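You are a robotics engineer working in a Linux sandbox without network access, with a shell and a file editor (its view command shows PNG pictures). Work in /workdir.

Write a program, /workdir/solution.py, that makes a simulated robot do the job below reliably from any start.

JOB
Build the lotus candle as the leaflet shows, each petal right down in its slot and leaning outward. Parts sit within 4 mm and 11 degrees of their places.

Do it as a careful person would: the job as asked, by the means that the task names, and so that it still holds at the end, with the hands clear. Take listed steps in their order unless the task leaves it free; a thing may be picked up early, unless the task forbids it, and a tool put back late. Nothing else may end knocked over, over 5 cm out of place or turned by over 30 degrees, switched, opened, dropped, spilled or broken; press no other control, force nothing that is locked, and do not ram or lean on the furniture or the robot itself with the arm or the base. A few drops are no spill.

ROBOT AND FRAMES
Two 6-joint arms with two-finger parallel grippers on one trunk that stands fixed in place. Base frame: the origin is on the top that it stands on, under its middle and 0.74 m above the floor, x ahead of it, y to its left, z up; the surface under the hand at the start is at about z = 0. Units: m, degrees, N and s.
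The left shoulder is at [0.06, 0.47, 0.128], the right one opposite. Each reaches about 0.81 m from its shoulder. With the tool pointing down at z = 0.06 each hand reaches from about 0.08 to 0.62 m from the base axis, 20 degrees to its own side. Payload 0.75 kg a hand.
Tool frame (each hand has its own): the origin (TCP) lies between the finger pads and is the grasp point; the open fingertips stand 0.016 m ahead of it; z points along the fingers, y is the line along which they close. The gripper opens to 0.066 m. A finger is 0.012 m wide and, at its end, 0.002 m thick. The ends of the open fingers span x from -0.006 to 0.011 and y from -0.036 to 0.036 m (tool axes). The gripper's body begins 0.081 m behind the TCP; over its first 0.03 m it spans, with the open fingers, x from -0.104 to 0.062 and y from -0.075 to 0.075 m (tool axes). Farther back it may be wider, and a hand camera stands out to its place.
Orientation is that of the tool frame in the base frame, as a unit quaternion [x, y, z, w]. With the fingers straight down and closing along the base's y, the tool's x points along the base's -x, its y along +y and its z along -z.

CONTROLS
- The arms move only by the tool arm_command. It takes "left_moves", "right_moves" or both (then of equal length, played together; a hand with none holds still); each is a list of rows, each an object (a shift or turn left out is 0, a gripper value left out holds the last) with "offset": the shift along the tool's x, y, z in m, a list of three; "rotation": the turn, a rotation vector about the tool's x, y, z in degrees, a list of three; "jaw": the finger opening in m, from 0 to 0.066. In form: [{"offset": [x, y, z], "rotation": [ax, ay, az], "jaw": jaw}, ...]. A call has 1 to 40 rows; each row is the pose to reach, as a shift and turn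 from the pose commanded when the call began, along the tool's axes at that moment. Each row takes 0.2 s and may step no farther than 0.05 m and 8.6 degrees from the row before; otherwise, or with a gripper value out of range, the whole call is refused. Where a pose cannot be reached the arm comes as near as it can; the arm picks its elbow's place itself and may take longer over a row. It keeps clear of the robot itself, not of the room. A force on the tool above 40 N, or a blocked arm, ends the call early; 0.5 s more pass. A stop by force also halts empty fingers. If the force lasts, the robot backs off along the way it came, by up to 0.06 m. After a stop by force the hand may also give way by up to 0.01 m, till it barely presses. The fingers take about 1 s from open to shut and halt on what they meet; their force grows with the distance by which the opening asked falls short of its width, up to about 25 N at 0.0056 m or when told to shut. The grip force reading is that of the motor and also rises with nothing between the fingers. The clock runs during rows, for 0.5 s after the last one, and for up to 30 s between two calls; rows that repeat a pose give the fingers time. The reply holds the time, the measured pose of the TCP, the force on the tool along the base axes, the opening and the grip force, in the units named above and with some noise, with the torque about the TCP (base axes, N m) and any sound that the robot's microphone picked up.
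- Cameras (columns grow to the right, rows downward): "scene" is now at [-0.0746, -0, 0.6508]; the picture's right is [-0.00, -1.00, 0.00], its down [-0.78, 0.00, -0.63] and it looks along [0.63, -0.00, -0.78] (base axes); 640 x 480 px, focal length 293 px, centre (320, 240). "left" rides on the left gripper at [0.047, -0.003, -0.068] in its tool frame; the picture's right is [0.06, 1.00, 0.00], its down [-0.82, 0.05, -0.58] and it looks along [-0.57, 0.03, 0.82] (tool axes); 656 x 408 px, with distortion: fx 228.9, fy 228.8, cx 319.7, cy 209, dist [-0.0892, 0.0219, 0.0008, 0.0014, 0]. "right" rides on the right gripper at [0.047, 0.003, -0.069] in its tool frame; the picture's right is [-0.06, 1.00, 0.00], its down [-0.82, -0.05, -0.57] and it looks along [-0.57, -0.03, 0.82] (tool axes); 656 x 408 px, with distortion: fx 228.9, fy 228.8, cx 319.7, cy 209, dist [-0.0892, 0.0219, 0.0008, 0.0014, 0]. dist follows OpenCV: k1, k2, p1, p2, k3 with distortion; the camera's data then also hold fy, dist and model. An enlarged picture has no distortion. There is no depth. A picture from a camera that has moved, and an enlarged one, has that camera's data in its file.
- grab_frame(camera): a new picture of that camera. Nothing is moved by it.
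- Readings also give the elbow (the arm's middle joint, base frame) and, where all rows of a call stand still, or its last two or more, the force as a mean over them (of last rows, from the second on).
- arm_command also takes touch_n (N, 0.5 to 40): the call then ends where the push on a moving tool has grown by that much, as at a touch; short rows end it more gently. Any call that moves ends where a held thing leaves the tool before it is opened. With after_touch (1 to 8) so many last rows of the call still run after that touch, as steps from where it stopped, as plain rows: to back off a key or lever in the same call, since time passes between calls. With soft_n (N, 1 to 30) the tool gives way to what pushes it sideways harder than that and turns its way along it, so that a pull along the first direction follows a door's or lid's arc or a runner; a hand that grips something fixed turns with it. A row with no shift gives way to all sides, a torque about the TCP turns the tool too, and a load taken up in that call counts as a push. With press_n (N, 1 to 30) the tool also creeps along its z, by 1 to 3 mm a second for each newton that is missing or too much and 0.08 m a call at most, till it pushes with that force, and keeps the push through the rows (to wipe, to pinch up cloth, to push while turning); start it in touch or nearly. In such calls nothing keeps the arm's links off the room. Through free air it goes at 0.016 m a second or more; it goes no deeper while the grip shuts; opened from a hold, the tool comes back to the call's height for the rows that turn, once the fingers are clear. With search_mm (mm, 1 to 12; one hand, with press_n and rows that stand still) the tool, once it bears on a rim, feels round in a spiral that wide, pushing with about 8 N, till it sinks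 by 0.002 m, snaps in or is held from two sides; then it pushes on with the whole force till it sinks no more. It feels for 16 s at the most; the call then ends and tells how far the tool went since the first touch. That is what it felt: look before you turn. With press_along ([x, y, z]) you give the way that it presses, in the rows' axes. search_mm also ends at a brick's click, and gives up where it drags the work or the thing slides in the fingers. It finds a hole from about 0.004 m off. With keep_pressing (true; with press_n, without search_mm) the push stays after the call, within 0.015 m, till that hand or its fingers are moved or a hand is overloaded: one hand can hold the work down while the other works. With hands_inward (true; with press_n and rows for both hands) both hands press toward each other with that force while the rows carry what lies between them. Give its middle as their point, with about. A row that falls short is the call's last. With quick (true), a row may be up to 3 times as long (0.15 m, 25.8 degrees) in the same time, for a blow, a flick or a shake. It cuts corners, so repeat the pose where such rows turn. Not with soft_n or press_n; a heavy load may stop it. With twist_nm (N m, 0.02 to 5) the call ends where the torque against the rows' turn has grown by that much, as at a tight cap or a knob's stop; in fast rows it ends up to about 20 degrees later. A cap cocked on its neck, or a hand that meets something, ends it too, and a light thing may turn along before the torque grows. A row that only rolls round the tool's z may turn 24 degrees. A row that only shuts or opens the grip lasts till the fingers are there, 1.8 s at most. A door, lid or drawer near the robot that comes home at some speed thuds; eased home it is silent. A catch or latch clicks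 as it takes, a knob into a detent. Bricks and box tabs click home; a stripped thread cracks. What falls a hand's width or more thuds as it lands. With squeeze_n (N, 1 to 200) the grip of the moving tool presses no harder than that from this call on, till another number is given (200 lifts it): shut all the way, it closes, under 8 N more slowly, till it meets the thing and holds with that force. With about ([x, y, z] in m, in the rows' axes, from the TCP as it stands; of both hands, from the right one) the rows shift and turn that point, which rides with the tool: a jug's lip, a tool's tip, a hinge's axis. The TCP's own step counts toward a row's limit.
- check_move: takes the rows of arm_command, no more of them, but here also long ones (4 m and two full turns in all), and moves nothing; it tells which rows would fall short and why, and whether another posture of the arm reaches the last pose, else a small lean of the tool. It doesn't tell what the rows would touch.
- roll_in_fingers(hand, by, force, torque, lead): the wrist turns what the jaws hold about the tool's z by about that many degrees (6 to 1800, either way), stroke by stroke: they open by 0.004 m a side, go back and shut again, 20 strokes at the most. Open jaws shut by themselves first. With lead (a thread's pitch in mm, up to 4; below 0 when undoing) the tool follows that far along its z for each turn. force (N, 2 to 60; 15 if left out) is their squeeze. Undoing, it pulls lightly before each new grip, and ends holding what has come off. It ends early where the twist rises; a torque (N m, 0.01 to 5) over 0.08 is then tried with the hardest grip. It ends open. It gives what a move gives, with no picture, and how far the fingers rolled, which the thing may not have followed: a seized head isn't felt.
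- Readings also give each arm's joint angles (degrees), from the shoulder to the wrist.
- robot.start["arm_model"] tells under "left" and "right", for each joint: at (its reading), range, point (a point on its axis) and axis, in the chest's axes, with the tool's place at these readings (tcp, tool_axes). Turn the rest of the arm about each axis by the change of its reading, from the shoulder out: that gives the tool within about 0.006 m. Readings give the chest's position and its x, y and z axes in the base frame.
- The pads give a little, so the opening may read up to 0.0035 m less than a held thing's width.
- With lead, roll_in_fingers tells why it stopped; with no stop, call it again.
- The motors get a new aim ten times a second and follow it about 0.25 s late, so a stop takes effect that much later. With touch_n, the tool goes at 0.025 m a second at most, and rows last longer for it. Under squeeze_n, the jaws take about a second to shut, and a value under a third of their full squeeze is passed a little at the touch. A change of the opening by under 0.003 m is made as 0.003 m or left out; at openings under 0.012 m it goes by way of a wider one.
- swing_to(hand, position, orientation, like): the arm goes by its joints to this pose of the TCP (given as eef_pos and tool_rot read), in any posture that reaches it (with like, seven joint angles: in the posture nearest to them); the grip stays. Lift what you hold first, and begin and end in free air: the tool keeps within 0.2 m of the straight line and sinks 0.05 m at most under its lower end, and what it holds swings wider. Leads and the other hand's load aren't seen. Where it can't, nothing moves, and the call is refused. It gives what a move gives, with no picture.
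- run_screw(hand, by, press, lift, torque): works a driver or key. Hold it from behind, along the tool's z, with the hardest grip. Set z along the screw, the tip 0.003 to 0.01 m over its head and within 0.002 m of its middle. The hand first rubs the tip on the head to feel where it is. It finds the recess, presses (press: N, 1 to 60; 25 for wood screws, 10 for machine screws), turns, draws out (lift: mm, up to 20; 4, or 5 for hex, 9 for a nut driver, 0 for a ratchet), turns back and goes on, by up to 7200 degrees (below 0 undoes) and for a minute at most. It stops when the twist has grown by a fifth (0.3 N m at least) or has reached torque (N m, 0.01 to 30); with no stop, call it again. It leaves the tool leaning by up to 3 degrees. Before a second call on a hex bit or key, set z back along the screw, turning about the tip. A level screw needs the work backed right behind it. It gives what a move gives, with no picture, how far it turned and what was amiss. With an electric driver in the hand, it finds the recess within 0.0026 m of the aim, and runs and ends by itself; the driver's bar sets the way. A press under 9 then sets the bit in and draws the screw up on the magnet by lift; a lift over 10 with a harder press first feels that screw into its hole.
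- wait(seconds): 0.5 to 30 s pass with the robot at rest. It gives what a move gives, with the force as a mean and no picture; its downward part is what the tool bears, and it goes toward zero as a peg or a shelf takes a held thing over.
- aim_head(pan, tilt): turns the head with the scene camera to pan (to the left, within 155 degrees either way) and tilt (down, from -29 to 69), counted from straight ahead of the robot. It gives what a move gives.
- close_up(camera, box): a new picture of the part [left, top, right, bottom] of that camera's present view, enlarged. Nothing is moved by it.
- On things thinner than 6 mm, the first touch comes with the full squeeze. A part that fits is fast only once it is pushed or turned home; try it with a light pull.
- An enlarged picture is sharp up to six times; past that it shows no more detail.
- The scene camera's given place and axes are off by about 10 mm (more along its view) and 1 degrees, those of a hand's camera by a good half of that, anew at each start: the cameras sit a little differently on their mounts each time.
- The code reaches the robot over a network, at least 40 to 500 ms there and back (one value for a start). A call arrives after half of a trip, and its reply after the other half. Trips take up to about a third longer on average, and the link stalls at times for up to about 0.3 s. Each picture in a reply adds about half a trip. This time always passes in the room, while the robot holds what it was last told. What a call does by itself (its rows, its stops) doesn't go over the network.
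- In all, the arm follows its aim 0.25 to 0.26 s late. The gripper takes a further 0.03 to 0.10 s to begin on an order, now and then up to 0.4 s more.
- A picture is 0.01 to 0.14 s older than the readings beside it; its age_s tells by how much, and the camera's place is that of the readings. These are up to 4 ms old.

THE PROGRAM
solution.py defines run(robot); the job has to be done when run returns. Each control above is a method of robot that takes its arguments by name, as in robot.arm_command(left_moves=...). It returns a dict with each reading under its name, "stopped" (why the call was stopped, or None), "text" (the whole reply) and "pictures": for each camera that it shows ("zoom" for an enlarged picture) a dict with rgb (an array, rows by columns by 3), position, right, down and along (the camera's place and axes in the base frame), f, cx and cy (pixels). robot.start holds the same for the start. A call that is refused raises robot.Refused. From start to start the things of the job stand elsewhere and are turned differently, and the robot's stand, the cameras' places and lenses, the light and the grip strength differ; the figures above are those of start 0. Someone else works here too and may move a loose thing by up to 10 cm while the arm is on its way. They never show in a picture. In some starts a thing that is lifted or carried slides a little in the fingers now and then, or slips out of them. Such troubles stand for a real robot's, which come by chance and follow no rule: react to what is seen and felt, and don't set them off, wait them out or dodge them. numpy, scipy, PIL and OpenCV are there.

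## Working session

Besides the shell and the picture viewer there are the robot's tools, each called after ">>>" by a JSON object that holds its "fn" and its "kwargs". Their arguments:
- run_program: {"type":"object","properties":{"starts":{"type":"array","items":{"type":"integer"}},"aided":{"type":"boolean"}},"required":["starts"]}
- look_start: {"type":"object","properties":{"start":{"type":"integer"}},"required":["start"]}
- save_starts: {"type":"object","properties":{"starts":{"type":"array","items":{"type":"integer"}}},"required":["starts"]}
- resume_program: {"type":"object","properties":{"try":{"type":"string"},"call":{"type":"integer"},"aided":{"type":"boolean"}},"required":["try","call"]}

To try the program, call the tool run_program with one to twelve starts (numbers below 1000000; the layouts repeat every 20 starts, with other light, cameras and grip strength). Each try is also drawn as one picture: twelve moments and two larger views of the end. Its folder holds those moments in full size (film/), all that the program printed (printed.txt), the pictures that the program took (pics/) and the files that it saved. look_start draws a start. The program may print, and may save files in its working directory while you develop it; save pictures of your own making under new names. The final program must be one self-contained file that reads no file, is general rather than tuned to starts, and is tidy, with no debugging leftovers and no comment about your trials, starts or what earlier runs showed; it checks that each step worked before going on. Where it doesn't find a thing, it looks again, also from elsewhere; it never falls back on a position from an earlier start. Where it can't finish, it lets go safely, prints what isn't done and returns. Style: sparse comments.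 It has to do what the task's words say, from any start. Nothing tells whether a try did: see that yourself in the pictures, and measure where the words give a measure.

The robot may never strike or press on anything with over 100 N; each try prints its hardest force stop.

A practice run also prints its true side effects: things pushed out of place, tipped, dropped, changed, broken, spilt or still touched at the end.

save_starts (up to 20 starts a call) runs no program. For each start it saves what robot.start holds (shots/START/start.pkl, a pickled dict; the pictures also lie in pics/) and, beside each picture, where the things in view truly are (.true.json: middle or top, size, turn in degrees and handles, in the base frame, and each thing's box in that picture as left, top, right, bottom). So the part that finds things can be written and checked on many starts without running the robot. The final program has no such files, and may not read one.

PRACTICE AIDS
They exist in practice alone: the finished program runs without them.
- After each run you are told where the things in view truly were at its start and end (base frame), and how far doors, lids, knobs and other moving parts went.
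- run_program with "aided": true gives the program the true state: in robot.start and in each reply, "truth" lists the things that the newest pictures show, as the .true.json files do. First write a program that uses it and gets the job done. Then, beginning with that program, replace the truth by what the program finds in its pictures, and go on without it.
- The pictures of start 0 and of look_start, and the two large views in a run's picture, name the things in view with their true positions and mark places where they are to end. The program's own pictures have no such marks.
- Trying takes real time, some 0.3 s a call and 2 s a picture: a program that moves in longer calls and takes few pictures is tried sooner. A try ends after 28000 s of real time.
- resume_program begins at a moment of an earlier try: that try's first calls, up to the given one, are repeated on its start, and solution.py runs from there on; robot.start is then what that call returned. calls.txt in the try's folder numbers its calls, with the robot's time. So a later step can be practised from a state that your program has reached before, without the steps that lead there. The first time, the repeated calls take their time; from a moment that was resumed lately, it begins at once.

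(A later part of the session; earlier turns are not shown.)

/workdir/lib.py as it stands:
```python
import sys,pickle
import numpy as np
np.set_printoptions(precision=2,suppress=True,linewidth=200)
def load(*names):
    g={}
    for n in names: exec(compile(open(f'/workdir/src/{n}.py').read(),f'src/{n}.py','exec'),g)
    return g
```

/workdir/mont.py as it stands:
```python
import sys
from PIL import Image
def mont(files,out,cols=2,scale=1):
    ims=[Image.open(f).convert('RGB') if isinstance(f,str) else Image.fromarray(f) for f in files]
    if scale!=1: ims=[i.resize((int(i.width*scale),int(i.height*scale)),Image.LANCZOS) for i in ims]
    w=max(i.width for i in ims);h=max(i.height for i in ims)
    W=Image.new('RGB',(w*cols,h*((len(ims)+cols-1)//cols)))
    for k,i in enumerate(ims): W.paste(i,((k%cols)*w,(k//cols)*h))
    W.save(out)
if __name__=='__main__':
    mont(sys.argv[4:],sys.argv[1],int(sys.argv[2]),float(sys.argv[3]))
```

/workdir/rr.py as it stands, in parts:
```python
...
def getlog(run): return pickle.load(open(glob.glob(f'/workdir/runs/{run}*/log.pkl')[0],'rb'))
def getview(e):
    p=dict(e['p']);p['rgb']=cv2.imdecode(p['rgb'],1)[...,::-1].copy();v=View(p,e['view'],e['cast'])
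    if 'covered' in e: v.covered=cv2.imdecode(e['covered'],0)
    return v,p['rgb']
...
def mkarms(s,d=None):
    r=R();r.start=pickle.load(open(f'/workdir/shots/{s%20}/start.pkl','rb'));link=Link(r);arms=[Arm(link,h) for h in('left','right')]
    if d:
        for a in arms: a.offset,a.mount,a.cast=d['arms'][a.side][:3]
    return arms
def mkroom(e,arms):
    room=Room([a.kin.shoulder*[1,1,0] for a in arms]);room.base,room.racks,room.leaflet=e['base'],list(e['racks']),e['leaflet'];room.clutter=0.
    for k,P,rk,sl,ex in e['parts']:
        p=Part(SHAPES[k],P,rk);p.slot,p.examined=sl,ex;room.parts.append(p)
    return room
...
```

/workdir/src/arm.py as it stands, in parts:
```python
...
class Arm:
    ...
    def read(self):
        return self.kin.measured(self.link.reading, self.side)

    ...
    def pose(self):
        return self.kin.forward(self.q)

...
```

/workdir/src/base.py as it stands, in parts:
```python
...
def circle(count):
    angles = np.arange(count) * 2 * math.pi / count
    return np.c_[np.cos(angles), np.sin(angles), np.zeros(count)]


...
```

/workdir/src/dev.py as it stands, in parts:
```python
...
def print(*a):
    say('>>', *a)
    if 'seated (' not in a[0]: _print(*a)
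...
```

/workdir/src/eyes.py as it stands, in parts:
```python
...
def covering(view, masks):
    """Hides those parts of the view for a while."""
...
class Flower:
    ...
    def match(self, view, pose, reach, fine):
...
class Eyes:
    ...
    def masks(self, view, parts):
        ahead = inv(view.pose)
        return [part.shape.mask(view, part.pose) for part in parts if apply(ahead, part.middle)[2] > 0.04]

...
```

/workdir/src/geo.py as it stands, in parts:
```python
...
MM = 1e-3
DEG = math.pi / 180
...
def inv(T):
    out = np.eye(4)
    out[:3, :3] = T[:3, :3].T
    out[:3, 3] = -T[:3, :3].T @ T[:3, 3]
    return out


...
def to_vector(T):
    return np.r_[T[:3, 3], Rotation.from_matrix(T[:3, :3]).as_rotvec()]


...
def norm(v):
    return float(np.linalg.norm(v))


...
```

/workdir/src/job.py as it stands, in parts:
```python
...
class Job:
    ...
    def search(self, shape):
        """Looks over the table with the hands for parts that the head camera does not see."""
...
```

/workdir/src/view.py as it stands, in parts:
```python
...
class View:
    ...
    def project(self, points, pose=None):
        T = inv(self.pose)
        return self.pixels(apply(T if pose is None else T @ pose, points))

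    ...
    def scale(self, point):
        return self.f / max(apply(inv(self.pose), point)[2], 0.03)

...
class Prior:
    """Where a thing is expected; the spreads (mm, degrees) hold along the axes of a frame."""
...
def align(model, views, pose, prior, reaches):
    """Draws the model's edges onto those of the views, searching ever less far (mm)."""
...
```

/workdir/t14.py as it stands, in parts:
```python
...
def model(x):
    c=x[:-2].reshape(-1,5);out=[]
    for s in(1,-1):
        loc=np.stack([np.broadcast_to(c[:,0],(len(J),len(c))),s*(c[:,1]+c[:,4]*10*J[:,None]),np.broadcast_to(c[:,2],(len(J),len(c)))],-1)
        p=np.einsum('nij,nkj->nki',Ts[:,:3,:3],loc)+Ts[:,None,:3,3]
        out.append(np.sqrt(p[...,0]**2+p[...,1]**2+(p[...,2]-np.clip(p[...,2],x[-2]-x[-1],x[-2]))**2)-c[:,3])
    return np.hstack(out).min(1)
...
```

View /workdir/runs/021_start3/film.png

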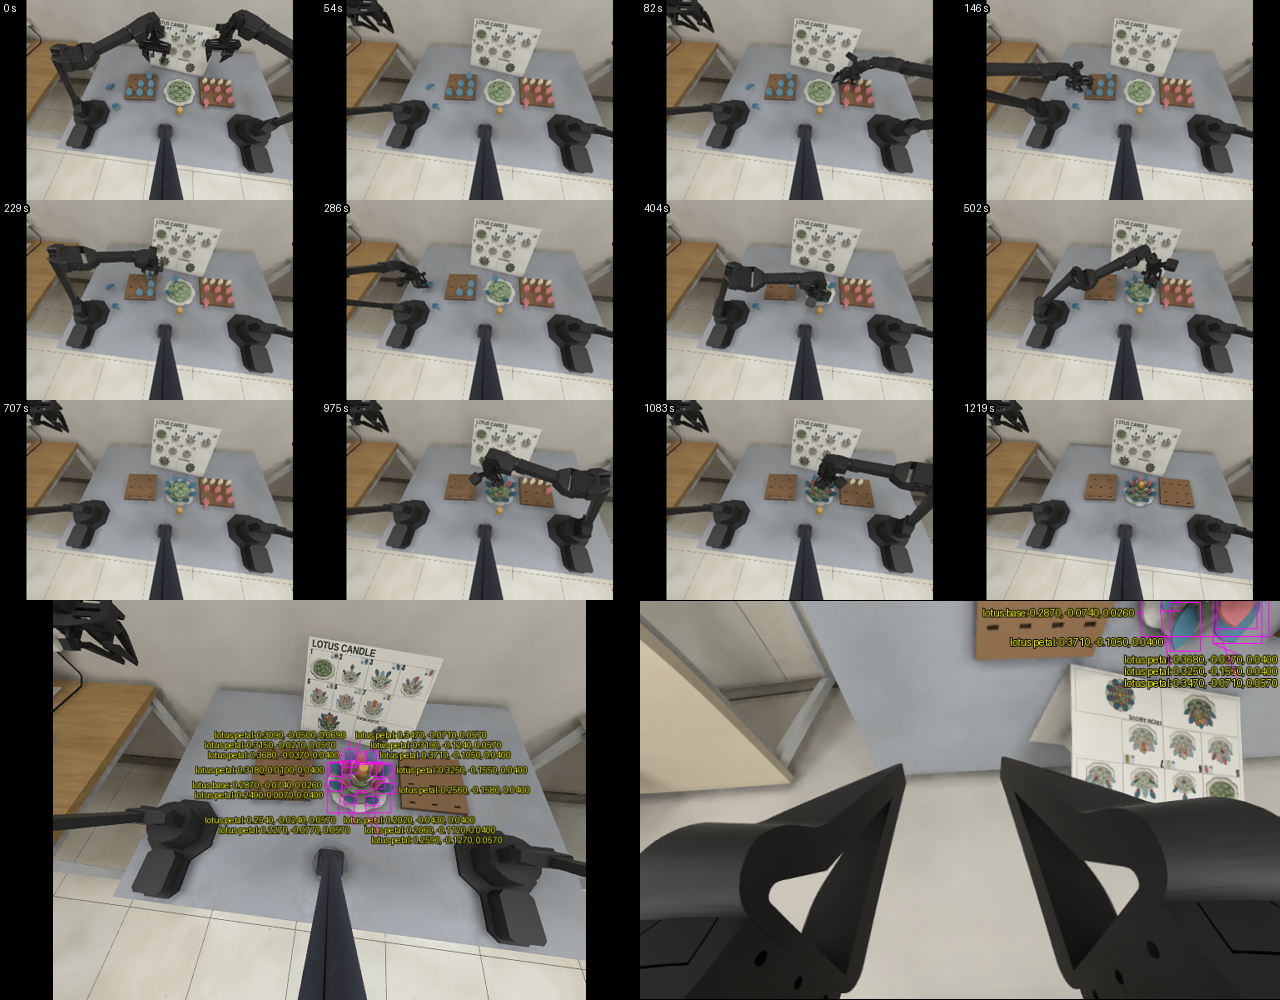

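```bash
cd /workdir; sed -n 138,190p runs/021_start3/dev.txt | cut -c1-200; cat sv.py
```

```text
 371.8 #192 plan 5s left R [220.8 119.9 8.0|4.5 3.4 -0.1]->('blue', 3) p0 k0.0 c0.1 open13
 381.5 #194   v66 part 1.00 n60 [1.8 0.7 -0.4|-0.1 -0.6 -0.4]
 387.3 #197   jaw 0.0 -> 39.8
 389.3 #198 seat ('blue', 3)
 397.8 #201   v67 part 1.00 n78 [-0.1 -0.8 -0.7|-0.1 -0.9 -0.5]
 397.8 #202   v68 base 0.90 n280 [-0.0 1.7 -0.9|-0.0 -0.2 -0.0]
 401.1 #204   v69 part 0.78 n74 [-0.0 0.0 -0.0|-0.2 0.1 -0.2]
 401.1 #204   v69 base 0.61 n36 [0.1 0.5 0.5|0.1 0.2 0.2]
 404.0 #205   glide miss [-0.7 -0.3 10.1]
 404.0 #206   v70 part 0.98 n55 [0.1 -0.0 0.2|-0.2 2.4 0.4]
 404.0 #206   sits False [-1.0 0.4 9.6|0.1 2.7 0.7]
 406.0 #208   v71 part 0.80 n75 [0.0 0.0 -0.0|-0.1 0.0 -0.1]
 406.0 #208   v71 base 0.62 n34 [0.2 0.3 -0.3|-0.0 -0.1 -0.1]
 412.0 #213   v72 part 0.79 n75 [0.1 -0.0 -0.0|0.0 0.4 -0.0]
 412.0 #213   v72 base 0.64 n36 [-0.0 0.7 0.5|0.0 0.2 0.2]
 414.8 #214   glide miss [ 0.2 -0.3 10.4]
 414.8 #215   v73 part 1.00 n54 [-0.1 0.0 0.1|-0.3 -0.2 -0.3]
 414.8 #215   sits False [-0.6 0.4 9.1|0.1 0.3 -0.1]
 417.0 #217   v74 part 0.80 n75 [0.1 -0.0 -0.0|0.2 0.3 0.2]
 417.0 #217   v74 base 0.63 n38 [0.2 1.0 0.4|-0.0 0.2 0.0]
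 420.0 #218   glide miss [-0.4 -0.5 10. ]
 420.0 #219   v75 part 0.98 n54 [0.0 -0.0 0.1|-0.0 1.4 0.1]
 420.0 #219   sits False [-1.0 0.8 9.3|0.4 1.8 0.3]
 424.1 #221 >> Trouble: the blue petal does not go into its slot
 424.1 #221 recover 
 427.1 #223 seat ('blue', 3)
 428.7 #225   v76 part 0.99 n77 [0.0 0.0 0.0|0.1 0.2 0.2]
 428.7 #226   v77 base 0.93 n241 [0.0 1.5 -0.7|0.0 -0.2 -0.1]
 432.1 #228   v78 part 0.79 n75 [-0.0 0.0 -0.0|-0.1 -0.1 -0.3]
 432.1 #228   v78 base 0.64 n39 [0.1 0.7 0.5|0.0 0.2 0.1]
 433.7 #229   glide miss [-0.8 -2.1  1.8]
 437.6 #233   v79 part 0.79 n75 [0.0 -0.0 0.0|0.1 0.2 0.1]
 437.6 #233   v79 base 0.61 n36 [0.2 0.6 0.4|0.1 0.2 0.1]
 443.0 #236   glide miss [-0.3  0.2  9.5]
 443.0 #237   v80 part 1.00 n54 [0.0 -0.0 0.2|-0.3 0.6 0.2]
 443.0 #237   sits False [0.0 -0.3 8.3|-0.1 0.7 0.5]
 445.0 #239   v81 part 0.80 n74 [0.0 0.1 0.0|-0.3 -0.0 -0.3]
 445.0 #239   v81 base 0.61 n38 [0.2 0.5 0.5|0.1 0.2 0.1]
 447.8 #241   v82 part 0.93 n54 [0.0 -0.1 0.0|0.4 0.8 0.5]
 447.8 #241   sits True [0.4 -0.7 -0.7|0.2 0.7 0.8]
 449.4 #242   jaw 54.0 -> 53.9
 451.5 #243   glide miss [0.4 0.6 2.2]
 451.5 #244   v83 part 1.00 n71 [1.5 -0.4 -2.4|0.0 2.7 -0.7]
 451.5 #244   sits False [0.3 -0.9 -2.2|0.2 3.4 0.2]
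 461.3 #252   v85 base 0.86 n644 [-0.4 0.2 0.5|-0.0 -0.1 0.1]
 461.3 #253 survey 3s v86 2 blR(310,127) blL(138,344) blL(205,-43) piR(239,-318) piR(239,-388) piR(310,-248) piR(310,-318) piR(309,-388) piL(221,-245) whR(374,-239) whR(373,-345) whR(374,-292) whR(373
 461.3 #253 examine 
 474.4 #257    part_at 0.64
 474.4 #257    part_at 0.64
 474.4 #257 identify 2s [87, 88] ('[223.1 -50.0 13.7|160.8 2.4 -0.3]', False)
 474.4 #257   sits True [-0.0 0.5 0.4|-0.3 2.4 0.7]
 474.4 #257 plan 2s left R [290.1 126.0 8.1|4.5 3.5 -0.0]->('blue', 5) p-30 k0.0 c1.1 open13
 489.6 #261   v89 part 1.00 n67 [2.3 -0.4 -0.2|0.0 -0.2 -0.1]
# sv.py run n n n ... : draws logged views with their fits
from lib import *
import glob
globals().update(load('geo','kin','view','base','shape','room'))
from mont import mont
def getlog(run): return pickle.load(open(glob.glob(f'/workdir/runs/{run}*/log.pkl')[0],'rb'))
def getview(e):
    p=dict(e['p']);p['rgb']=cv2.imdecode(p['rgb'],1)[...,::-1].copy();v=View(p,e['view'],e['cast'])
    if 'covered' in e: v.covered=cv2.imdecode(e['covered'],0)
    return v,p['rgb']
if __name__=='__main__':
    d=getlog(sys.argv[1]);ims=[]
    for n in sys.argv[2:]:
        e=d['log'][int(n)];v,im=getview(e)
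        cv2.drawContours(im,cv2.findContours(v.covered,1,1)[0],-1,(255,0,255),1)
        for k,P in e['fits']:
            if k=='base':
                for u in v.project(BaseModel().upper,P): cv2.circle(im,tuple(int(x) for x in u.clip(-99,9999)),1,(255,0,0),-1)
            else: cv2.drawContours(im,cv2.findContours(SHAPES[k].mask(v,P),0,1)[0],-1,(255,255,0),1)
        cv2.putText(im,n,(5,20),0,.7,(255,0,0),2);ims.append(cv2.resize(im,(640,640*im.shape[0]//im.shape[1]),interpolation=cv2.INTER_AREA))
    mont(ims,'v/a.png',min(len(ims),3 if len(ims)>4 else 2),.75 if len(ims)>4 else 1)
```

```bash
cd /workdir; sed -n 286,345p runs/021_start3/dev.txt | cut -c1-200 | tail -42; grep -n -B12 -A12 "Trouble" runs/021_start16/dev.txt | cut -c1-200
```

```text
 804.8 #437   v149 base 0.89 n789 [-0.3 0.1 0.4|-0.1 -0.1 -0.0]
 804.8 #438 survey 2s v150 2 piR(239,-318) piR(239,-388) piR(310,-248) piR(309,-388) piR(310,-318) piL(221,-245) whR(374,-239) whR(373,-345) whR(374,-292) whR(373,-397) waL(134,-73) seated 8
 804.8 #438 examine 
 818.1 #442    part_at 0.46
 818.1 #442    part_at 0.46
 818.1 #442 identify 3s [151, 152] ('[184.9 -242.6 16.4|15.0 59.3 19.0]', False)
 818.1 #442 plan 3s right R [228.3 -318.7 7.9|2.4 2.8 0.8]->('pink', 1) p-10 k0.0 c0.0 open13
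 830.2 #444   v153 part 1.00 n59 [0.7 -0.1 -0.3|-0.4 0.3 -2.1]
 835.8 #447   jaw 0.0 -> 35.8
 837.6 #448 seat ('pink', 1)
 841.7 #450   v154 part 0.84 n79 [-0.2 -0.7 -0.1|0.8 -0.4 -0.6]
 841.7 #451   v155 base 0.81 n457 [0.2 -0.1 -0.3|0.2 0.1 0.0]
 845.1 #453   v156 part 0.70 n76 [-0.1 -0.1 -0.0|0.3 -0.2 0.7]
 845.1 #453   v156 base 0.77 n87 [0.1 -0.1 -0.2|0.2 0.2 -0.0]
 847.9 #455   v157 part 0.78 n55 [0.2 -0.0 -0.1|-0.1 2.5 -0.2]
 847.9 #455   sits True [-0.1 -0.4 -0.3|0.1 2.3 -0.3]
 849.5 #456   jaw 50.0 -> 49.9
 851.6 #457   glide miss [ 0.8  0.6 -2.6]
 851.6 #458   v158 part 1.00 n69 [0.5 -0.2 0.2|-0.2 0.2 0.1]
 851.6 #458   sits True [0.3 -0.7 -0.1|-0.1 2.5 -0.2]
 851.6 #458 >> The pink petal is seated (9 of 19).
 851.6 #458 plan 6s right R [228.0 -388.9 7.9|3.3 2.7 0.8]->('pink', 3) p-10 k0.0 c0.0 open13
 861.9 #460   v159 part 0.98 n59 [0.6 -0.5 -0.5|-0.4 0.2 -2.8]
 867.3 #463   jaw 0.0 -> 35.8
 869.1 #464 seat ('pink', 3)
 877.1 #467   v160 part 0.95 n81 [0.3 -0.3 -0.9|-0.2 -0.8 -0.1]
 877.1 #468   v161 base 0.84 n428 [-0.2 0.2 0.0|0.3 0.1 0.1]
 880.2 #470   v162 part 0.75 n76 [-0.2 -0.0 0.1|0.2 -0.8 0.2]
 880.2 #470   v162 base 0.85 n86 [-0.5 0.7 0.1|0.3 0.2 0.2]
 883.1 #472   v163 part 0.89 n56 [-0.2 -0.0 0.1|-0.0 -1.3 0.6]
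 883.1 #472   sits True [0.9 0.2 -0.6|0.1 -1.4 0.8]
 884.7 #473   jaw 50.0 -> 49.9
 886.8 #474   glide miss [-0.2 -0.3 -2.4]
 886.8 #475   v164 part 0.94 n69 [1.0 0.1 0.3|-0.2 2.6 -0.8]
 886.8 #475   sits True [0.2 0.3 0.1|-0.0 1.2 0.0]
 886.8 #475 >> The pink petal is seated (10 of 19).
 886.8 #475 plan 3s right L [184.9 -242.6 16.4|15.0 59.3 19.0]->('pink', 5) p-39 k0.5 c3.6 open13
 898.7 #478   v165 part 0.99 n92 [1.0 -0.7 -0.7|-2.4 -2.6 -1.1]
 906.7 #483   jaw 0.0 -> 35.8
 908.6 #485   v166 part 0.89 n85 [-0.8 0.1 -1.9|4.1 -0.5 -4.2]
 908.6 #485 seat ('pink', 5)
 913.5 #487   v167 part 0.87 n61 [-0.0 -0.0 -0.0|0.3 -0.2 0.3]
136- 455.8 #204   v66 part 0.87 n78 [-0.0 -0.0 0.1|-0.2 -0.3 -0.1]
137- 455.8 #204   v66 base 0.98 n42 [-0.5 1.0 -0.7|-0.3 0.0 -0.0]
138- 459.5 #206   glide miss [-2.8  0.8  0.7]
139- 462.6 #208   glide miss [ 0.9 -0.1  4.1]
140- 462.6 #209   v67 part 0.89 n79 [0.0 0.0 -0.0|0.0 0.0 0.2]
141- 462.6 #209   v67 base 0.85 n46 [-0.7 1.0 -1.0|-0.4 0.0 -0.0]
142- 467.5 #211   glide miss [6.  6.  2.9]
143- 467.5 #212   v68 part 0.57 n58 [-1.2 -0.4 0.6|3.2 4.9 0.8]
144- 467.5 #212   v68 part 0.80 n56 [1.3 0.0 0.3|-2.0 22.8 -2.8]
145- 467.5 #212   sits False [-2.4 -1.7 11.2|-1.9 22.2 -2.8]
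146- 470.1 #214   v69 part 0.86 n76 [-0.1 -0.0 0.0|-0.1 -0.5 -0.1]
147- 470.1 #214   v69 base 0.54 n24 [0.1 0.9 0.0|-0.0 0.0 -0.0]
148: 470.1 #214 >> Trouble: the left arm cannot go straight there
149- 470.1 #214 recover 
150- 474.2 #216 lay [470.0 13.8 1.6|90.0 38.9 0.0]
151- 478.7 #218   v70 part 0.90 n78 [-0.1 0.1 -0.0|-0.1 -0.1 -0.1]
152- 483.2 #220   jaw 54.0 -> 53.6
153- 492.4 #228   v72 base 0.87 n634 [0.4 -0.2 -0.4|-0.1 0.2 -0.1]
154- 492.4 #229 survey 11s v73 2 blR(220,237) blL(469,50) blL(574,140) piR(242,-298) piR(247,-368) piR(317,-364) piR(312,-294) piR(321,-434) piL(193,-477) whR(375,-281) whR(379,-333) whR(382,-386) whR
155- 492.4 #229 plan 3s left R [201.3 231.8 7.8|15.0 3.3 -0.3]->('blue', 1) p9 k0.3 c0.8 open13
156- 514.1 #231   v74 part 0.92 n79 [-0.7 0.1 0.3|0.1 0.3 -0.3]
157- 521.1 #234   jaw 0.0 -> 40.3
158- 523.2 #235 seat ('blue', 1)
159- 527.6 #237   v75 part 0.86 n74 [0.0 -0.1 0.0|0.6 -0.8 0.6]
160- 527.6 #238   v76 base 0.85 n454 [-0.6 1.2 -1.3|-0.4 0.1 -0.3]
```

```bash
cd /workdir; python sv.py 021_start3 69 70 74 75 81 82; cp v/a.png v/b.png;  python sv.py 021_start3 111 112 151 165; sed -n 120,137p runs/021_start16/dev.txt | cut -c1-200
```

```text
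 413.0 #185   v60 part 0.76 n75 [-0.0 0.0 0.0|-0.2 -0.2 -0.3]
 413.0 #185   v60 base 0.81 n36 [-0.4 0.4 -0.5|-0.1 -0.2 -0.1]
 415.2 #186   glide miss [-0.3 -0.6  2.2]
 420.7 #190   v61 part 1.00 n55 [-0.0 0.0 0.0|-0.1 -0.0 0.0]
 420.7 #190   sits True [0.2 0.7 -0.3|-0.1 0.1 -0.1]
 422.8 #191   jaw 54.0 -> 53.6
 425.1 #192   glide miss [-0.5 -1.   4.5]
 425.1 #193   v62 part 1.00 n71 [1.3 -0.2 -0.9|0.4 2.7 0.3]
 425.1 #193   sits True [-0.2 0.7 -0.3|0.3 2.8 0.1]
 425.1 #193 >> The blue petal is seated (5 of 19).
 425.1 #193 plan 4s left R [269.8 249.8 7.9|15.8 3.4 -0.2]->('blue', 1) p9 k0.3 c0.8 open13
 440.0 #196   v63 part 0.91 n79 [-1.0 0.2 -0.4|0.2 0.1 -1.0]
 445.3 #198   jaw 0.0 -> 40.0
 447.4 #199 seat ('blue', 1)
 451.5 #201   v64 part 0.85 n80 [0.3 0.8 -0.0|-1.3 -1.5 0.5]
 451.5 #202   v65 base 0.85 n425 [-0.7 1.3 -1.4|-0.4 0.1 -0.1]
 455.8 #204   v66 part 0.87 n78 [-0.0 -0.0 0.1|-0.2 -0.3 -0.1]
 455.8 #204   v66 base 0.98 n42 [-0.5 1.0 -0.7|-0.3 0.0 -0.0]
```

View /workdir/v/b.png

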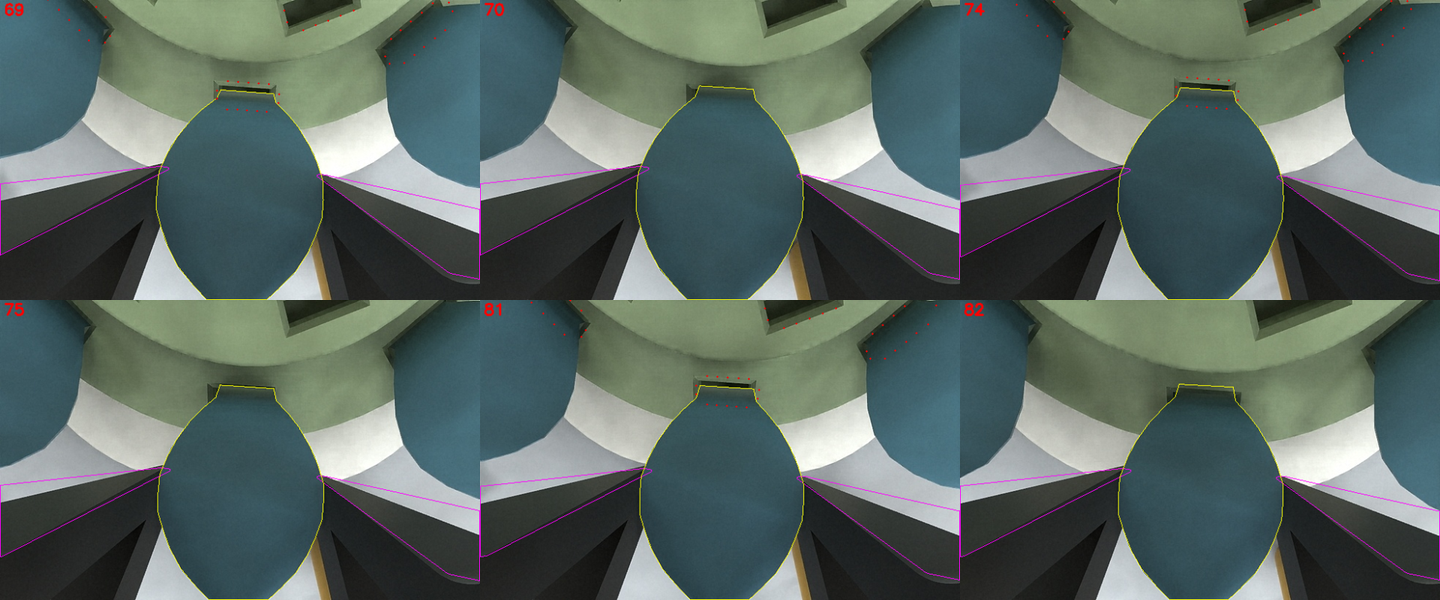

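View /workdir/v/a.png

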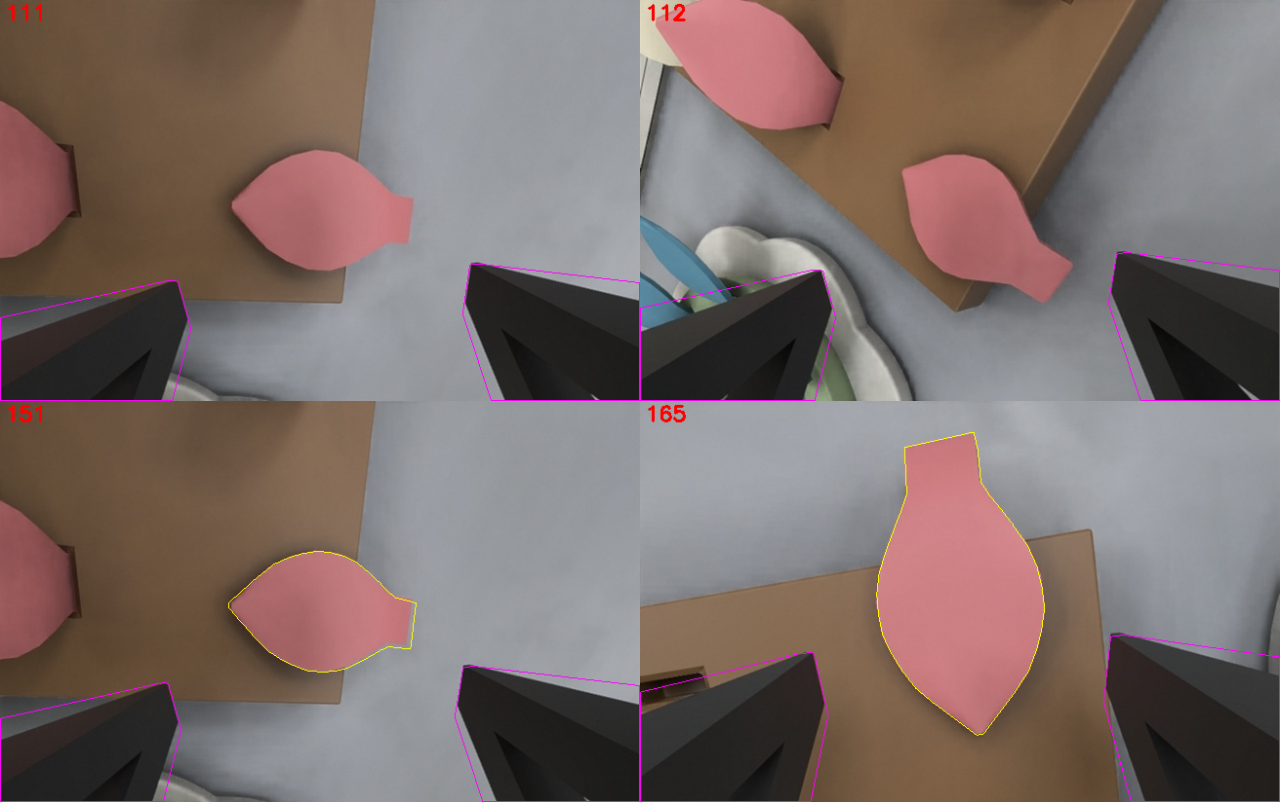

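```bash
cd /workdir; cat src/base.py src/view.py src/calib.py
```

```text
# ---------------------------------------------------------------- the lotus base

RINGS = {"blue": (8, 69 * MM, 26 * MM, 22.5 * DEG), "pink": (6, 47 * MM, 39 * MM, 0.0),
         "white": (4, 27 * MM, 52 * MM, 45 * DEG)}
TIERS = [(109 * MM, 9 * MM), (80.8 * MM, 26 * MM), (58 * MM, 39 * MM), (36 * MM, 52 * MM)]
SLOT_HALF = np.array([2.7, 8.4]) * MM
CHAMFER = 1.53 * MM
HOLE_RADIUS = 16.4 * MM


def slot_pose(kind, index):
    """Mouth of a slot in the base's frame, x pointing outward."""
    count, radius, top, phase = RINGS.get(kind, (1, 0.0, TIERS[-1][1], 0.0))
    return rz(phase + 2 * math.pi * index / count) @ shift(radius, 0, top)


def circle(count):
    angles = np.arange(count) * 2 * math.pi / count
    return np.c_[np.cos(angles), np.sin(angles), np.zeros(count)]


def level_tangents(outward):
    return np.cross([0, 0, 1.0], outward)


class BaseModel:
    def __init__(self):
        mouth, outward = [], []
        for side in (1, -1):
            for y in np.linspace(-6.5, 6.5, 5) * MM:
                mouth.append([side * SLOT_HALF[0], y, 0])
                outward.append([side, 0, 0])
            for x in (-1.3 * MM, 1.3 * MM):
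                mouth.append([x, side * SLOT_HALF[1], 0])
                outward.append([0, side, 0])
        self.slots = [(kind, i) for kind in RINGS for i in range(RINGS[kind][0])]
        poses = [slot_pose(*slot) for slot in self.slots]
        walls = np.vstack([apply(T, mouth) for T in poses] + [circle(32) * HOLE_RADIUS + [0, 0, TIERS[-1][1]]])
        self.outward = np.vstack([np.array(outward) @ T[:3, :3].T for T in poses] + [circle(32)])
        bevel = np.r_[np.full(len(walls) - 32, CHAMFER), np.full(32, 1.02 * MM)][:, None]
        self.upper = walls + self.outward * bevel
        self.lower = walls - bevel * [0, 0, 1]
        self.owner = np.r_[np.repeat(np.arange(len(poses)), len(mouth)), np.full(32, len(poses))]
        self.filled = set()

    def in_sight(self, view, pose, points):
        eye = apply(inv(pose), view.pose[:3, 3])
        seen = view.shows(view.project(points, pose))
        for radius, top in TIERS[2:]:
            way = (top - points[:, 2]) / (eye[2] - points[:, 2])
            above = points + (eye - points) * way[:, None]
            seen &= (way < 1e-4) | (np.hypot(above[:, 0], above[:, 1]) > radius + MM)
        return seen

    def mouths(self, view, pose):
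        free = ~np.isin(self.owner, [i for i, slot in enumerate(self.slots) if slot in self.filled])
        keep = free & self.in_sight(view, pose, self.upper)
        return self.upper[keep], self.lower[keep], self.outward[keep]

    def rim(self, view, pose):
        outward = circle(72)
        near = outward @ apply(inv(pose), view.pose[:3, 3]) > TIERS[1][0]
        points = outward * TIERS[1][0] + np.outer(np.where(near, TIERS[0][1], TIERS[1][1] - 0.3 * MM), [0, 0, 1])
        keep = self.in_sight(view, pose, points)
        return points[keep], outward[keep]

    def outline(self, view, pose):
        upper, lower, outward = self.mouths(view, pose)
        rim, away = self.rim(view, pose)
        outward = np.vstack([outward, away])
        at, normals = view.across(pose, np.vstack([(upper + lower) / 2, rim]), level_tangents(outward), outward)
        return at, normals, -np.log(view.rgb[..., 2] + 15) * 0.6

    def match(self, view, pose, reach, fine):
        steps = search_steps(reach)
        half = max(0.7, (steps[1] - steps[0]) * 0.6)
        upper, lower, outward = self.mouths(view, pose)
        at, normals = view.across(pose, upper, level_tangents(outward), outward)
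        below = view.project(lower, pose)
        light = view.rgb[..., 1] if fine else np.log(view.rgb[..., 1] + 10)
        rises = [view.profile(light, p, normals, steps + half) - view.profile(light, p, normals, steps - half)
                 for p in (at, below)]
        if fine:
            apart = np.sum((at - below) * normals, axis=1) > 2.2
            (first, high), (second, deep) = best_step(rises[0], steps), best_step(rises[1], steps)
            weights = np.r_[np.clip(high / 10 - 0.3, 0, 1), np.clip(deep / 10 - 0.3, 0, 1)]
        else:
            apart = np.ones(len(at), bool)
            first, high = best_step(sum(np.sqrt(np.maximum(rise, 0)) for rise in rises), steps)
            second, weights = first, np.tile(np.clip(high - 0.3, 0, 0.5), 2)
        beside = share_of("green", view.read(view.rgb, at + normals * (first[:, None] + 2.5)), view.cast)
        keep = np.tile(apart | (apart.mean() < 0.3 if len(at) else False), 2)
        parts = [(np.vstack([upper, lower])[keep], np.vstack([at, below])[keep], np.vstack([normals, normals])[keep],
                  np.r_[first, second][keep], (weights * np.tile(beside > 0.5, 2))[keep])]
        rim, outward = self.rim(view, pose)
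        at, normals = view.across(pose, rim, level_tangents(outward), outward)
        inner, outer = (view.profile(view.rgb, at, normals, steps + side * half) for side in (-1, 1))
        green = share_of("green", view.profile(view.rgb, at, normals, steps - half - 2), view.cast)
        offsets, high = best_step((outer - inner)[..., 2] * (green > 0.5), steps)
        parts.append((rim, at, normals, offsets, np.clip(high / 20 - 0.3, 0, 0.4)))
        return Edges(view, *(np.concatenate(column) for column in zip(*parts)))

    def colour_cast(self, view, pose):
        points = circle(60) * 78 * MM + [0, 0, TIERS[1][1]]
        points = np.vstack([points, circle(30) * 20 * MM + [0, 0, TIERS[3][1]]])
        colours = view.read(view.rgb, view.project(points[self.in_sight(view, pose, points)], pose))
        return np.median(hue_of(colours, (-0.115, -0.195)), axis=1)


def rough_cast(rgb):
    """White balance from the brightest pale surfaces."""
    colours = cv2.blur(rgb.astype(np.float32), (5, 5))[::3, ::3].reshape(-1, 3)
    pale = colours.min(1)
    return np.median(hue_of(colours[(pale > np.percentile(pale, 93)) & (colours.max(1) < 256)], (0.0, 0.0)), axis=1)


# ---------------------------------------------------------------- pictures

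# Hues are log(red / green), log(blue / green) after white balance, with their spreads.
HUES = {
    "blue": ((-0.43, 0.165), (0.13, 0.07)),
    "pink": ((0.49, 0.06), (0.13, 0.07)),
    "white": ((0.04, -0.115), (0.04, 0.05)),
    "green": ((-0.125, -0.22), (0.055, 0.075)),
    "wood": ((0.27, -0.27), (0.08, 0.08)),
    "wax": ((0.25, -0.72), (0.12, 0.2)),
    "grey": ((-0.015, 0.03), (0.04, 0.045)),
}


def given_pose(picture):
    U, _, V = np.linalg.svd(np.c_[picture["right"], picture["down"], picture["along"]])
    T = shift(*picture["position"])
    T[:3, :3] = U @ V
    return T


def hue_of(colours, cast):
    logs = np.log(colours + 4.0)
    return logs[..., 0] - logs[..., 1] - cast[0], logs[..., 2] - logs[..., 1] - cast[1]


def share_of(kind, colours, cast):
    """How likely these colours are of that kind, from 0 to 1."""
    a, b = hue_of(colours, cast)
    light = colours.mean(-1)
    grain = (3.0 / (light + 4.0)) ** 2
    total, own = 1e-4, 0.0
    for name, ((a0, b0), (sa, sb)) in HUES.items():
        like = np.exp(-0.5 * ((a - a0) ** 2 / (sa * sa + grain) + (b - b0) ** 2 / (sb * sb + grain)))
        if name == "white":
            like = like * np.clip((light - 55.0) / 25.0, 0, 1)
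        total = total + like
        if name == kind:
            own = like
    return own / total


class View:
    """An undistorted picture with the camera's pose in the room."""

    def __init__(self, picture, pose, cast, joints=None):
        self.rgb = cv2.GaussianBlur(picture["rgb"].astype(np.float32), (0, 0), 0.8)
        self.f = picture["f"]
        self.centre = np.array([picture["cx"], picture["cy"]]) - 0.5
        self.size = np.array(self.rgb.shape[1::-1])
        self.joints = joints
        self.pose = pose
        self.cast = cast
        self.covered = np.zeros(self.rgb.shape[:2], np.uint8)
        self.shares = {}

    def share(self, kind):
        if kind == "paper" and kind not in self.shares:
            self.shares[kind] = np.log(self.rgb.mean(2) + 10)
        if kind not in self.shares:
            self.shares[kind] = share_of(kind, self.rgb, self.cast).astype(np.float32)
        return self.shares[kind]

    def pixels(self, local):
        return local[..., :2] / np.maximum(local[..., 2:], 5 * MM) * self.f + self.centre

    def project(self, points, pose=None):
        T = inv(self.pose)
        return self.pixels(apply(T if pose is None else T @ pose, points))

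    def on_level(self, pixels, z):
        rays = np.insert((np.asarray(pixels, float) - self.centre) / self.f, 2, 1.0, axis=-1) @ self.pose[:3, :3].T
        return self.pose[:3, 3] + rays * ((z - self.pose[2, 3]) / np.minimum(rays[..., 2:], -0.05))

    def scale(self, point):
        return self.f / max(apply(inv(self.pose), point)[2], 0.03)

    def read(self, image, pixels, smooth=True):
        grid = np.asarray(pixels, np.float32)
        flat = np.resize(grid, (-(-grid[..., 0].size // 512), 512, 2))
        if not flat.size:
            return np.zeros(grid.shape[:-1] + image.shape[2:], image.dtype)
        got = cv2.remap(image, flat, None, cv2.INTER_LINEAR if smooth else cv2.INTER_NEAREST,
                        borderMode=cv2.BORDER_REPLICATE)
        return got.reshape(-1, *image.shape[2:])[:grid[..., 0].size].reshape(grid.shape[:-1] + image.shape[2:])

    def cover(self, pixels):
        cv2.fillConvexPoly(self.covered, cv2.convexHull(pixels.clip(-9000, 9000).astype(np.int32)), 1)

    def shows(self, pixels):
        inside = np.all((pixels > 3) & (pixels < self.size - 4), axis=-1)
        return inside & (self.read(self.covered, pixels, False) == 0)

    def across(self, pose, points, tangents, outward):
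        """Pixels of edge points, and the picture's unit normals that point outward there."""
        at = self.project(points, pose)
        along = unit(self.project(points + tangents * 0.1 * MM, pose) - at)
        normals = along[:, ::-1] * [1, -1]
        side = np.sum(normals * (self.project(points + outward * 0.1 * MM, pose) - at), axis=1)
        return at, normals * np.where(side < 0, -1, 1)[:, None]

    def profile(self, image, at, normals, steps):
        return self.read(image, at[:, None] + normals[:, None] * np.asarray(steps)[..., None])


# ---------------------------------------------------------------- fitting models to edges

def search_steps(reach):
    count = int(min(max(reach / 0.5, 3), 24))
    return np.linspace(-reach, reach, 2 * count + 1)


def best_step(response, steps):
    """Place and height of each row's best peak, nearer ones preferred."""
    rows = np.arange(len(response))
    i = np.clip((response * (1 - 0.35 * (steps / steps[-1]) ** 2)).argmax(1), 1, len(steps) - 2)
    i = np.clip(i + (response[rows, i + 1] > response[rows, i]) - (response[rows, i - 1] > response[rows, i]),
                1, len(steps) - 2)
    a, b, c = response[rows, i - 1], response[rows, i], response[rows, i + 1]
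    fine = np.clip(0.5 * (a - c) / np.minimum(a - 2 * b + c, -1e-9), -1, 1)
    return steps[i] + fine * (steps[1] - steps[0]), np.where((b >= a) & (b >= c), b, 0.0)


class Edges:
    """Model points and the picture's edges found for them; weights of 0 mark those not found."""

    def __init__(self, view, points, at, normals, offsets, weights):
        self.view, self.points, self.normals, self.weights = view, points, normals, weights
        self.targets = at + normals * offsets[:, None]

    def linearise(self, pose):
        T = inv(self.view.pose) @ pose
        local = apply(T, self.points)
        miss = np.sum((self.view.pixels(local) - self.targets) * self.normals, axis=1)
        slope = np.c_[self.normals, -np.sum(self.normals * local[:, :2], axis=1) / local[:, 2]]
        slope = (slope * (self.view.f / local[:, 2:])) @ T[:3, :3]
        return miss, np.c_[slope, np.cross(self.points, slope)]


class Prior:
    """Where a thing is expected; the spreads (mm, degrees) hold along the axes of a frame."""

    def __init__(self, pose, mm, degrees, frame=None):
        self.pose = pose
        self.frame = shift(*pose[:3, 3]) if frame is None else frame
        self.weights = 1 / np.r_[np.ones(3) * mm * MM, np.ones(3) * degrees * DEG]

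    def linearise(self, pose):
        miss = to_vector(inv(self.frame) @ pose @ inv(self.pose) @ self.frame)
        A = inv(self.frame) @ pose
        J = np.zeros((6, 6))
        J[:3, :3] = J[3:, 3:] = A[:3, :3]
        J[:3, 3:] = np.cross(A[:3, 3], A[:3, :3].T).T
        return miss * self.weights, J * self.weights[:, None]


class Fit:
    def __init__(self, pose, score, count, information):
        self.pose, self.score, self.count, self.information = pose, score, count, information


def align(model, views, pose, prior, reaches):
    """Draws the model's edges onto those of the views, searching ever less far (mm)."""
    for reach in reaches:
        scales = [view.scale(pose[:3, 3]) * MM for view in views]
        found = [model.match(view, pose, max(reach * scale, 1.5), reach < 0.9) for view, scale in zip(views, scales)]
        for _ in range(3):
            miss, J = prior.linearise(pose)
            H, g = J.T @ J, J.T @ miss
            information, hits = np.zeros((6, 6)), 0.0
            for edges, scale in zip(found, scales):
                miss, J = edges.linearise(pose)
                width = max(0.3 * reach * scale, 0.5)
                w = edges.weights / (1 + (miss / width) ** 2) / (2 * width) ** 2
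                information += J.T @ (J * w[:, None])
                g += J.T @ (miss * w)
                hits += np.sum((edges.weights > 0.2) & (np.abs(miss) < max(0.45 * scale, 1.0)))
            pose = pose @ to_pose(-np.linalg.solve(H + information, g))
    count = sum(len(edges.points) for edges in found)
    return Fit(pose, hits / max(count, 20), count, information)


def slide(model, view, pose, reach):
    """The level shift, within reach (mm), that lays the model's outline best over the picture."""
    at, normals, image = model.outline(view, pose)
    scale = view.scale(pose[:3, 3]) * MM
    step = max(1.0, 0.8 * scale, reach * scale / 30)
    soft = cv2.GaussianBlur(image, (0, 0), step)
    slope = np.dstack([cv2.Sobel(soft, cv2.CV_32F, 1, 0), cv2.Sobel(soft, cv2.CV_32F, 0, 1)]) * step / 8
    line = np.arange(-int(reach * scale / step) - 1, int(reach * scale / step) + 2) * step
    shifts = np.stack(np.meshgrid(line, line), -1).reshape(-1, 2)
    pick = np.linspace(0, len(at) - 1, min(len(at), 120)).astype(int)
    where = at[pick] + shifts[:, None]
    response = -np.sum(view.read(slope, where) * normals[pick], axis=-1) * view.shows(where)
    score = np.tanh(response * 8).sum(1) / max(len(pick), 1)
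    middle = view.project(pose[:3, 3])
    goal = view.on_level(middle + shifts[score.argmax()], pose[2, 3])
    return moved(pose, goal - view.on_level(middle, pose[2, 3])), float(score.max())


# ---------------------------------------------------------------- calibration

class Calibration:
    """Finds joint offsets, camera mounts and the base's place from sightings of the base."""

    def __init__(self, arms, base):
        self.arms = arms
        self.expected = np.r_[np.zeros(24), base[:2, 3], heading(base)]
        self.spreads = np.r_[np.tile(np.r_[np.array([1.5, 1, 1, 3, 2, 2]) * DEG, [4 * MM] * 3, [0.5 * DEG] * 3], 2),
                             0.02, 0.02, 5 * DEG]
        self.state = self.expected.copy()
        self.sightings = []

    @property
    def base(self):
        return on_floor(*self.state[24:])

    def count(self, arm):
        return sum(sighting[0] is arm for sighting in self.sightings)

    def add(self, arm, view, fit):
        floor = np.diag(np.r_[[0.25 * MM] * 3, [0.06 * DEG] * 3] ** 2)
        spread = np.linalg.inv(fit.information + np.eye(6)) + floor
        own = np.r_[np.arange(12) + 12 * self.arms.index(arm), 24, 25, 26]
        self.sightings.append((arm, own, view.joints, inv(view.pose) @ fit.pose,
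                               np.linalg.cholesky(np.linalg.inv(spread)).T))
        self.solve()

    @staticmethod
    def miss(sighting, x):
        arm, _, read, seen, weight = sighting
        camera = arm.kin.forward(read + x[:6]) @ arm.given_mount @ to_pose(x[6:12])
        return weight @ to_vector(inv(on_floor(*x[12:])) @ camera @ seen)

    def misfits(self):
        return [norm(self.miss(sighting, self.state[sighting[1]])) for sighting in self.sightings]

    def solve(self):
        x = self.state
        for sweep in range(4):
            H, g = np.diag(self.spreads ** -2.0), (x - self.expected) / self.spreads ** 2
            for sighting in self.sightings:
                own = sighting[1]
                miss = self.miss(sighting, x[own])
                J = np.array([(self.miss(sighting, x[own] + d) - miss) / 1e-6 for d in np.eye(15) * 1e-6]).T
                w = 1 / (1 + (miss @ miss / 30 if sweep else 0))
                H[np.ix_(own, own)] += w * J.T @ J
                g[own] += w * J.T @ miss
            x = x - np.linalg.solve(H, g)
        self.state = x
        for arm, errors in zip(self.arms, x[:24].reshape(2, 12)):
            arm.offset, arm.mount = errors[:6], arm.given_mount @ to_pose(errors[6:])
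```

```bash
cd /workdir; cat > st.py <<'EOF'
# st.py RUN... : insertion statistics from dev.txt
import sys,glob,re,numpy as np
rows=[]
for run in sys.argv[1:]:
  for f in sorted(glob.glob(f'/workdir/runs/{run}*/dev.txt')):
    L=open(f).read().split('\n');slot=None;first=[];rel=False;fails=[];after=[]
    for l in L:
        m=re.search(r"seat \('(\w+)', (\d)\)",l)
        if m: slot=m.group(1)[0:2]+m.group(2);n=0;rel=False
        if 'jaw' in l and slot: rel=True
        if 'plan' in l or 'examine' in l: slot=None
        m=re.search(r'sits (\w+) \[(.*)\]',l)
        if m and slot:
            v=[float(x) for x in re.split('[ |]',m.group(2))]
            if not rel:
                n+=1
                if n==1: first.append(m.group(1)=='True')
                if m.group(1)!='True': fails.append((slot,v[:3],v[4]))
            else:
                after.append(v)
                if m.group(1)!='True': fails.append((slot+' after',v[:3],v[4]))
    a=np.array(after)
    print(f.split('/')[3],'first',sum(first),len(first),'after sd',a.std(0).round(2),'max',np.abs(a[:,:3]).max(0))
    for x in fails: print('    ',x)
EOF
python st.py 021
```

```text
021_start1 first 18 19 after sd [0.29 0.38 0.23 0.22 0.79 0.42] max [0.9 0.7 0.5]
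     ('pi3', [-0.1, -0.1, 1.9], 0.4)
021_start16 first 19 20 after sd [0.43 0.47 0.46 0.37 1.07 0.39] max [0.9 1.1 1.4]
     ('bl1', [-2.4, -1.7, 11.2], 22.2)
021_start18 first 19 19 after sd [0.23 0.33 0.26 0.17 0.81 0.31] max [0.5 0.6 0.4]
021_start3 first 17 20 after sd [0.38 0.41 0.54 0.35 0.84 0.36] max [0.8 0.9 2.2]
     ('bl6', [-0.6, 0.3, 2.0], 0.9)
     ('bl3', [-1.0, 0.4, 9.6], 2.7)
     ('bl3', [-0.6, 0.4, 9.1], 0.3)
     ('bl3', [-1.0, 0.8, 9.3], 1.8)
     ('bl3', [0.0, -0.3, 8.3], 0.7)
     ('bl3 after', [0.3, -0.9, -2.2], 3.4)
```

```bash
cd /workdir; grep -n -B6 -A14 "not as exp" runs/021_start18/dev.txt | cut -c1-220; grep -n -A14 "make_room" runs/021_start16/dev.txt | cut -c1-200 | head -70
```

```text
99- 334.9 #159   glide miss [-0.5 -1.1 -1.7]
100- 334.9 #160   v57 part 0.99 n71 [1.9 -0.1 -1.1|0.6 3.0 1.0]
101- 334.9 #160   sits True [-0.0 0.4 -0.4|0.4 2.8 0.1]
102- 334.9 #160 >> The blue petal is seated (5 of 19).
103- 334.9 #160 plan 4s left R [141.3 215.7 8.1|8.1 3.6 0.1]->('blue', 1) p10 k0.6 c1.1 open13
104- 348.7 #163   v58 part 0.39 n70 [3.2 4.4 0.2|0.4 0.3 0.7]
105: 348.7 #163 >> The blue petal is not as expected; looking again.
106- 348.7 #163 examine 
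107- 359.6 #167    part_at 0.51
108- 359.6 #167    part_at 0.89
109- 359.6 #167 identify 2s [59, 60] ('[136.8 217.8 0.8|12.4 25.4 0.0]', False)
110- 359.6 #167 plan 9s left L [277.4 357.0 1.5|-103.6 27.9 6.0]->('table', ('blue', 1)) p-50 k0.0 c0.9 open13
111- 375.2 #169   v61 part 0.99 n83 [0.7 -0.2 -0.5|-0.0 0.8 -0.1]
112- 383.4 #174   jaw 0.0 -> 40.0
113- 385.3 #176   v62 part 0.99 n89 [-0.1 1.4 -0.5|-0.7 -0.5 0.9]
114- 385.3 #176 lay [159.6 -26.1 2.5|-120.0 53.9 0.0]
115- 397.2 #178   v63 part 1.00 n86 [0.3 0.0 -0.7|0.3 -2.9 -0.4]
116- 401.1 #180   jaw 54.0 -> 54.1
117- 403.2 #181 plan 2s right L [159.6 -26.1 2.0|-120.0 53.9 -0.0]->('blue', 1) p-20 k0.0 c0.1 open13
118- 422.2 #186   v64 part 1.00 n91 [-2.0 -1.9 -3.0|0.4 -1.2 -0.4]
119- 422.2 #186 plan 2s right L [159.9 -22.3 1.5|-120.7 52.7 -0.2]->('blue', 5) p-20 k0.3 c0.9 open13
316: 940.9 #427 make_room 
317- 940.9 #427 push 
318- 954.4 #430 CALL check_move None ['every row is in reach']
319- 957.6 #432   v138 part 0.95 n59 [0.0 -0.7 0.2|0.1 0.4 0.9]
320- 968.5 #436   glide miss [-1.4 -1.6  1.1]
321- 976.0 #444   v140 base 0.70 n970 [0.4 -0.2 -0.4|-0.1 0.2 -0.1]
322- 976.0 #445 survey 8s v141 2 piL(227,-506) whR(375,-281) whR(379,-333) whR(382,-386) whR(386,-438) waL(171,-121) seated 13
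323- 976.0 #445 examine 
324- 997.2 #449    part_at 0.93
325- 997.2 #449 identify 0s [142, 143] ('[216.0 -471.4 2.1|-66.0 67.6 2.0]', False)
326- 997.2 #449 plan 0s right L [216.0 -471.4 2.1|-66.0 67.6 2.0]->('pink', 0) p-29 k0.0 c1.1 open13
327-1004.4 #451   v144 part 0.97 n89 [0.1 0.5 0.4|0.0 -0.4 -0.1]
328-1010.9 #454   jaw 0.0 -> 35.9
329-1013.1 #456   v145 part 0.83 n78 [0.1 0.4 -0.5|-1.2 -0.2 -0.7]
330-1013.1 #456 seat ('pink', 0)
```

```bash
cd /workdir; cat > t15.py <<'EOF'
from rr import *
run=sys.argv[1];d=getlog(run);arms=mkarms(int(run.split('start')[1]),d)
ims=[]
for n in sys.argv[2:]:
    e=d['log'][int(n)];v,im=getview(e);room=mkroom(e['room'],arms);ey=Eyes(arms[0].link,room)
    held=[P for k,P in e['fits'] if k!='base'][-1]
    min(room.parts,key=lambda p:norm(p.pose[:3,3]-held[:3,3])).pose=held
    ey.model.filled=set(room.seated)
    with covering(v,ey.masks(v,room.parts)):
        for pr,re in[((1,.4),[2,1,.6,.4]),((3,.4),[2,2,1,1,.6,.6,.4,.4]),((3,1),[3,2,2,1,1,.6,.6,.4,.4])]:
            f=align(ey.model,[v],room.base,Prior(room.base,*pr),re);print(n,pr,round(f.score,2),f.count,np.round(to_vector(inv(room.base)@f.pose)*([1e3]*3+[1/DEG]*3),2))
        ed=ey.model.match(v,f.pose,max(.6*v.scale(f.pose[:3,3])*MM,1.5),True)
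        im=cv2.resize(im,None,fx=2,fy=2,interpolation=cv2.INTER_CUBIC);im=np.clip(im*1.4,0,255).astype(np.uint8)
        for p,t,w in zip(v.project(ed.points,f.pose),ed.targets,ed.weights):
            cv2.circle(im,tuple((p*2+.5).round().astype(int).tolist()),1,(255,0,0),-1)
            if w>.1: cv2.circle(im,tuple((t*2+.5).round().astype(int).tolist()),3,(0,255,255),1)
    ims.append(im[:420])
mont(ims,'v/a.png',1,1)
EOF
python t15.py 021_start3 69 74
```

```text
69 (1, 0.4) 0.61 36 [0.13 0.45 0.5  0.07 0.21 0.15]
69 (3, 0.4) 0.85 34 [ 0.25  1.38 -1.07 -0.06 -0.09 -0.14]
69 (3, 1) 0.85 34 [ 0.36  1.3  -0.67 -0.2  -0.24 -0.14]
74 (1, 0.4) 0.63 38 [ 0.15  0.99  0.37 -0.01  0.18  0.02]
74 (3, 0.4) 0.86 36 [ 0.14  2.13 -1.9  -0.03 -0.12 -0.09]
74 (3, 1) 0.86 36 [ 0.27  2.1  -1.51 -0.14 -0.3  -0.05]
```

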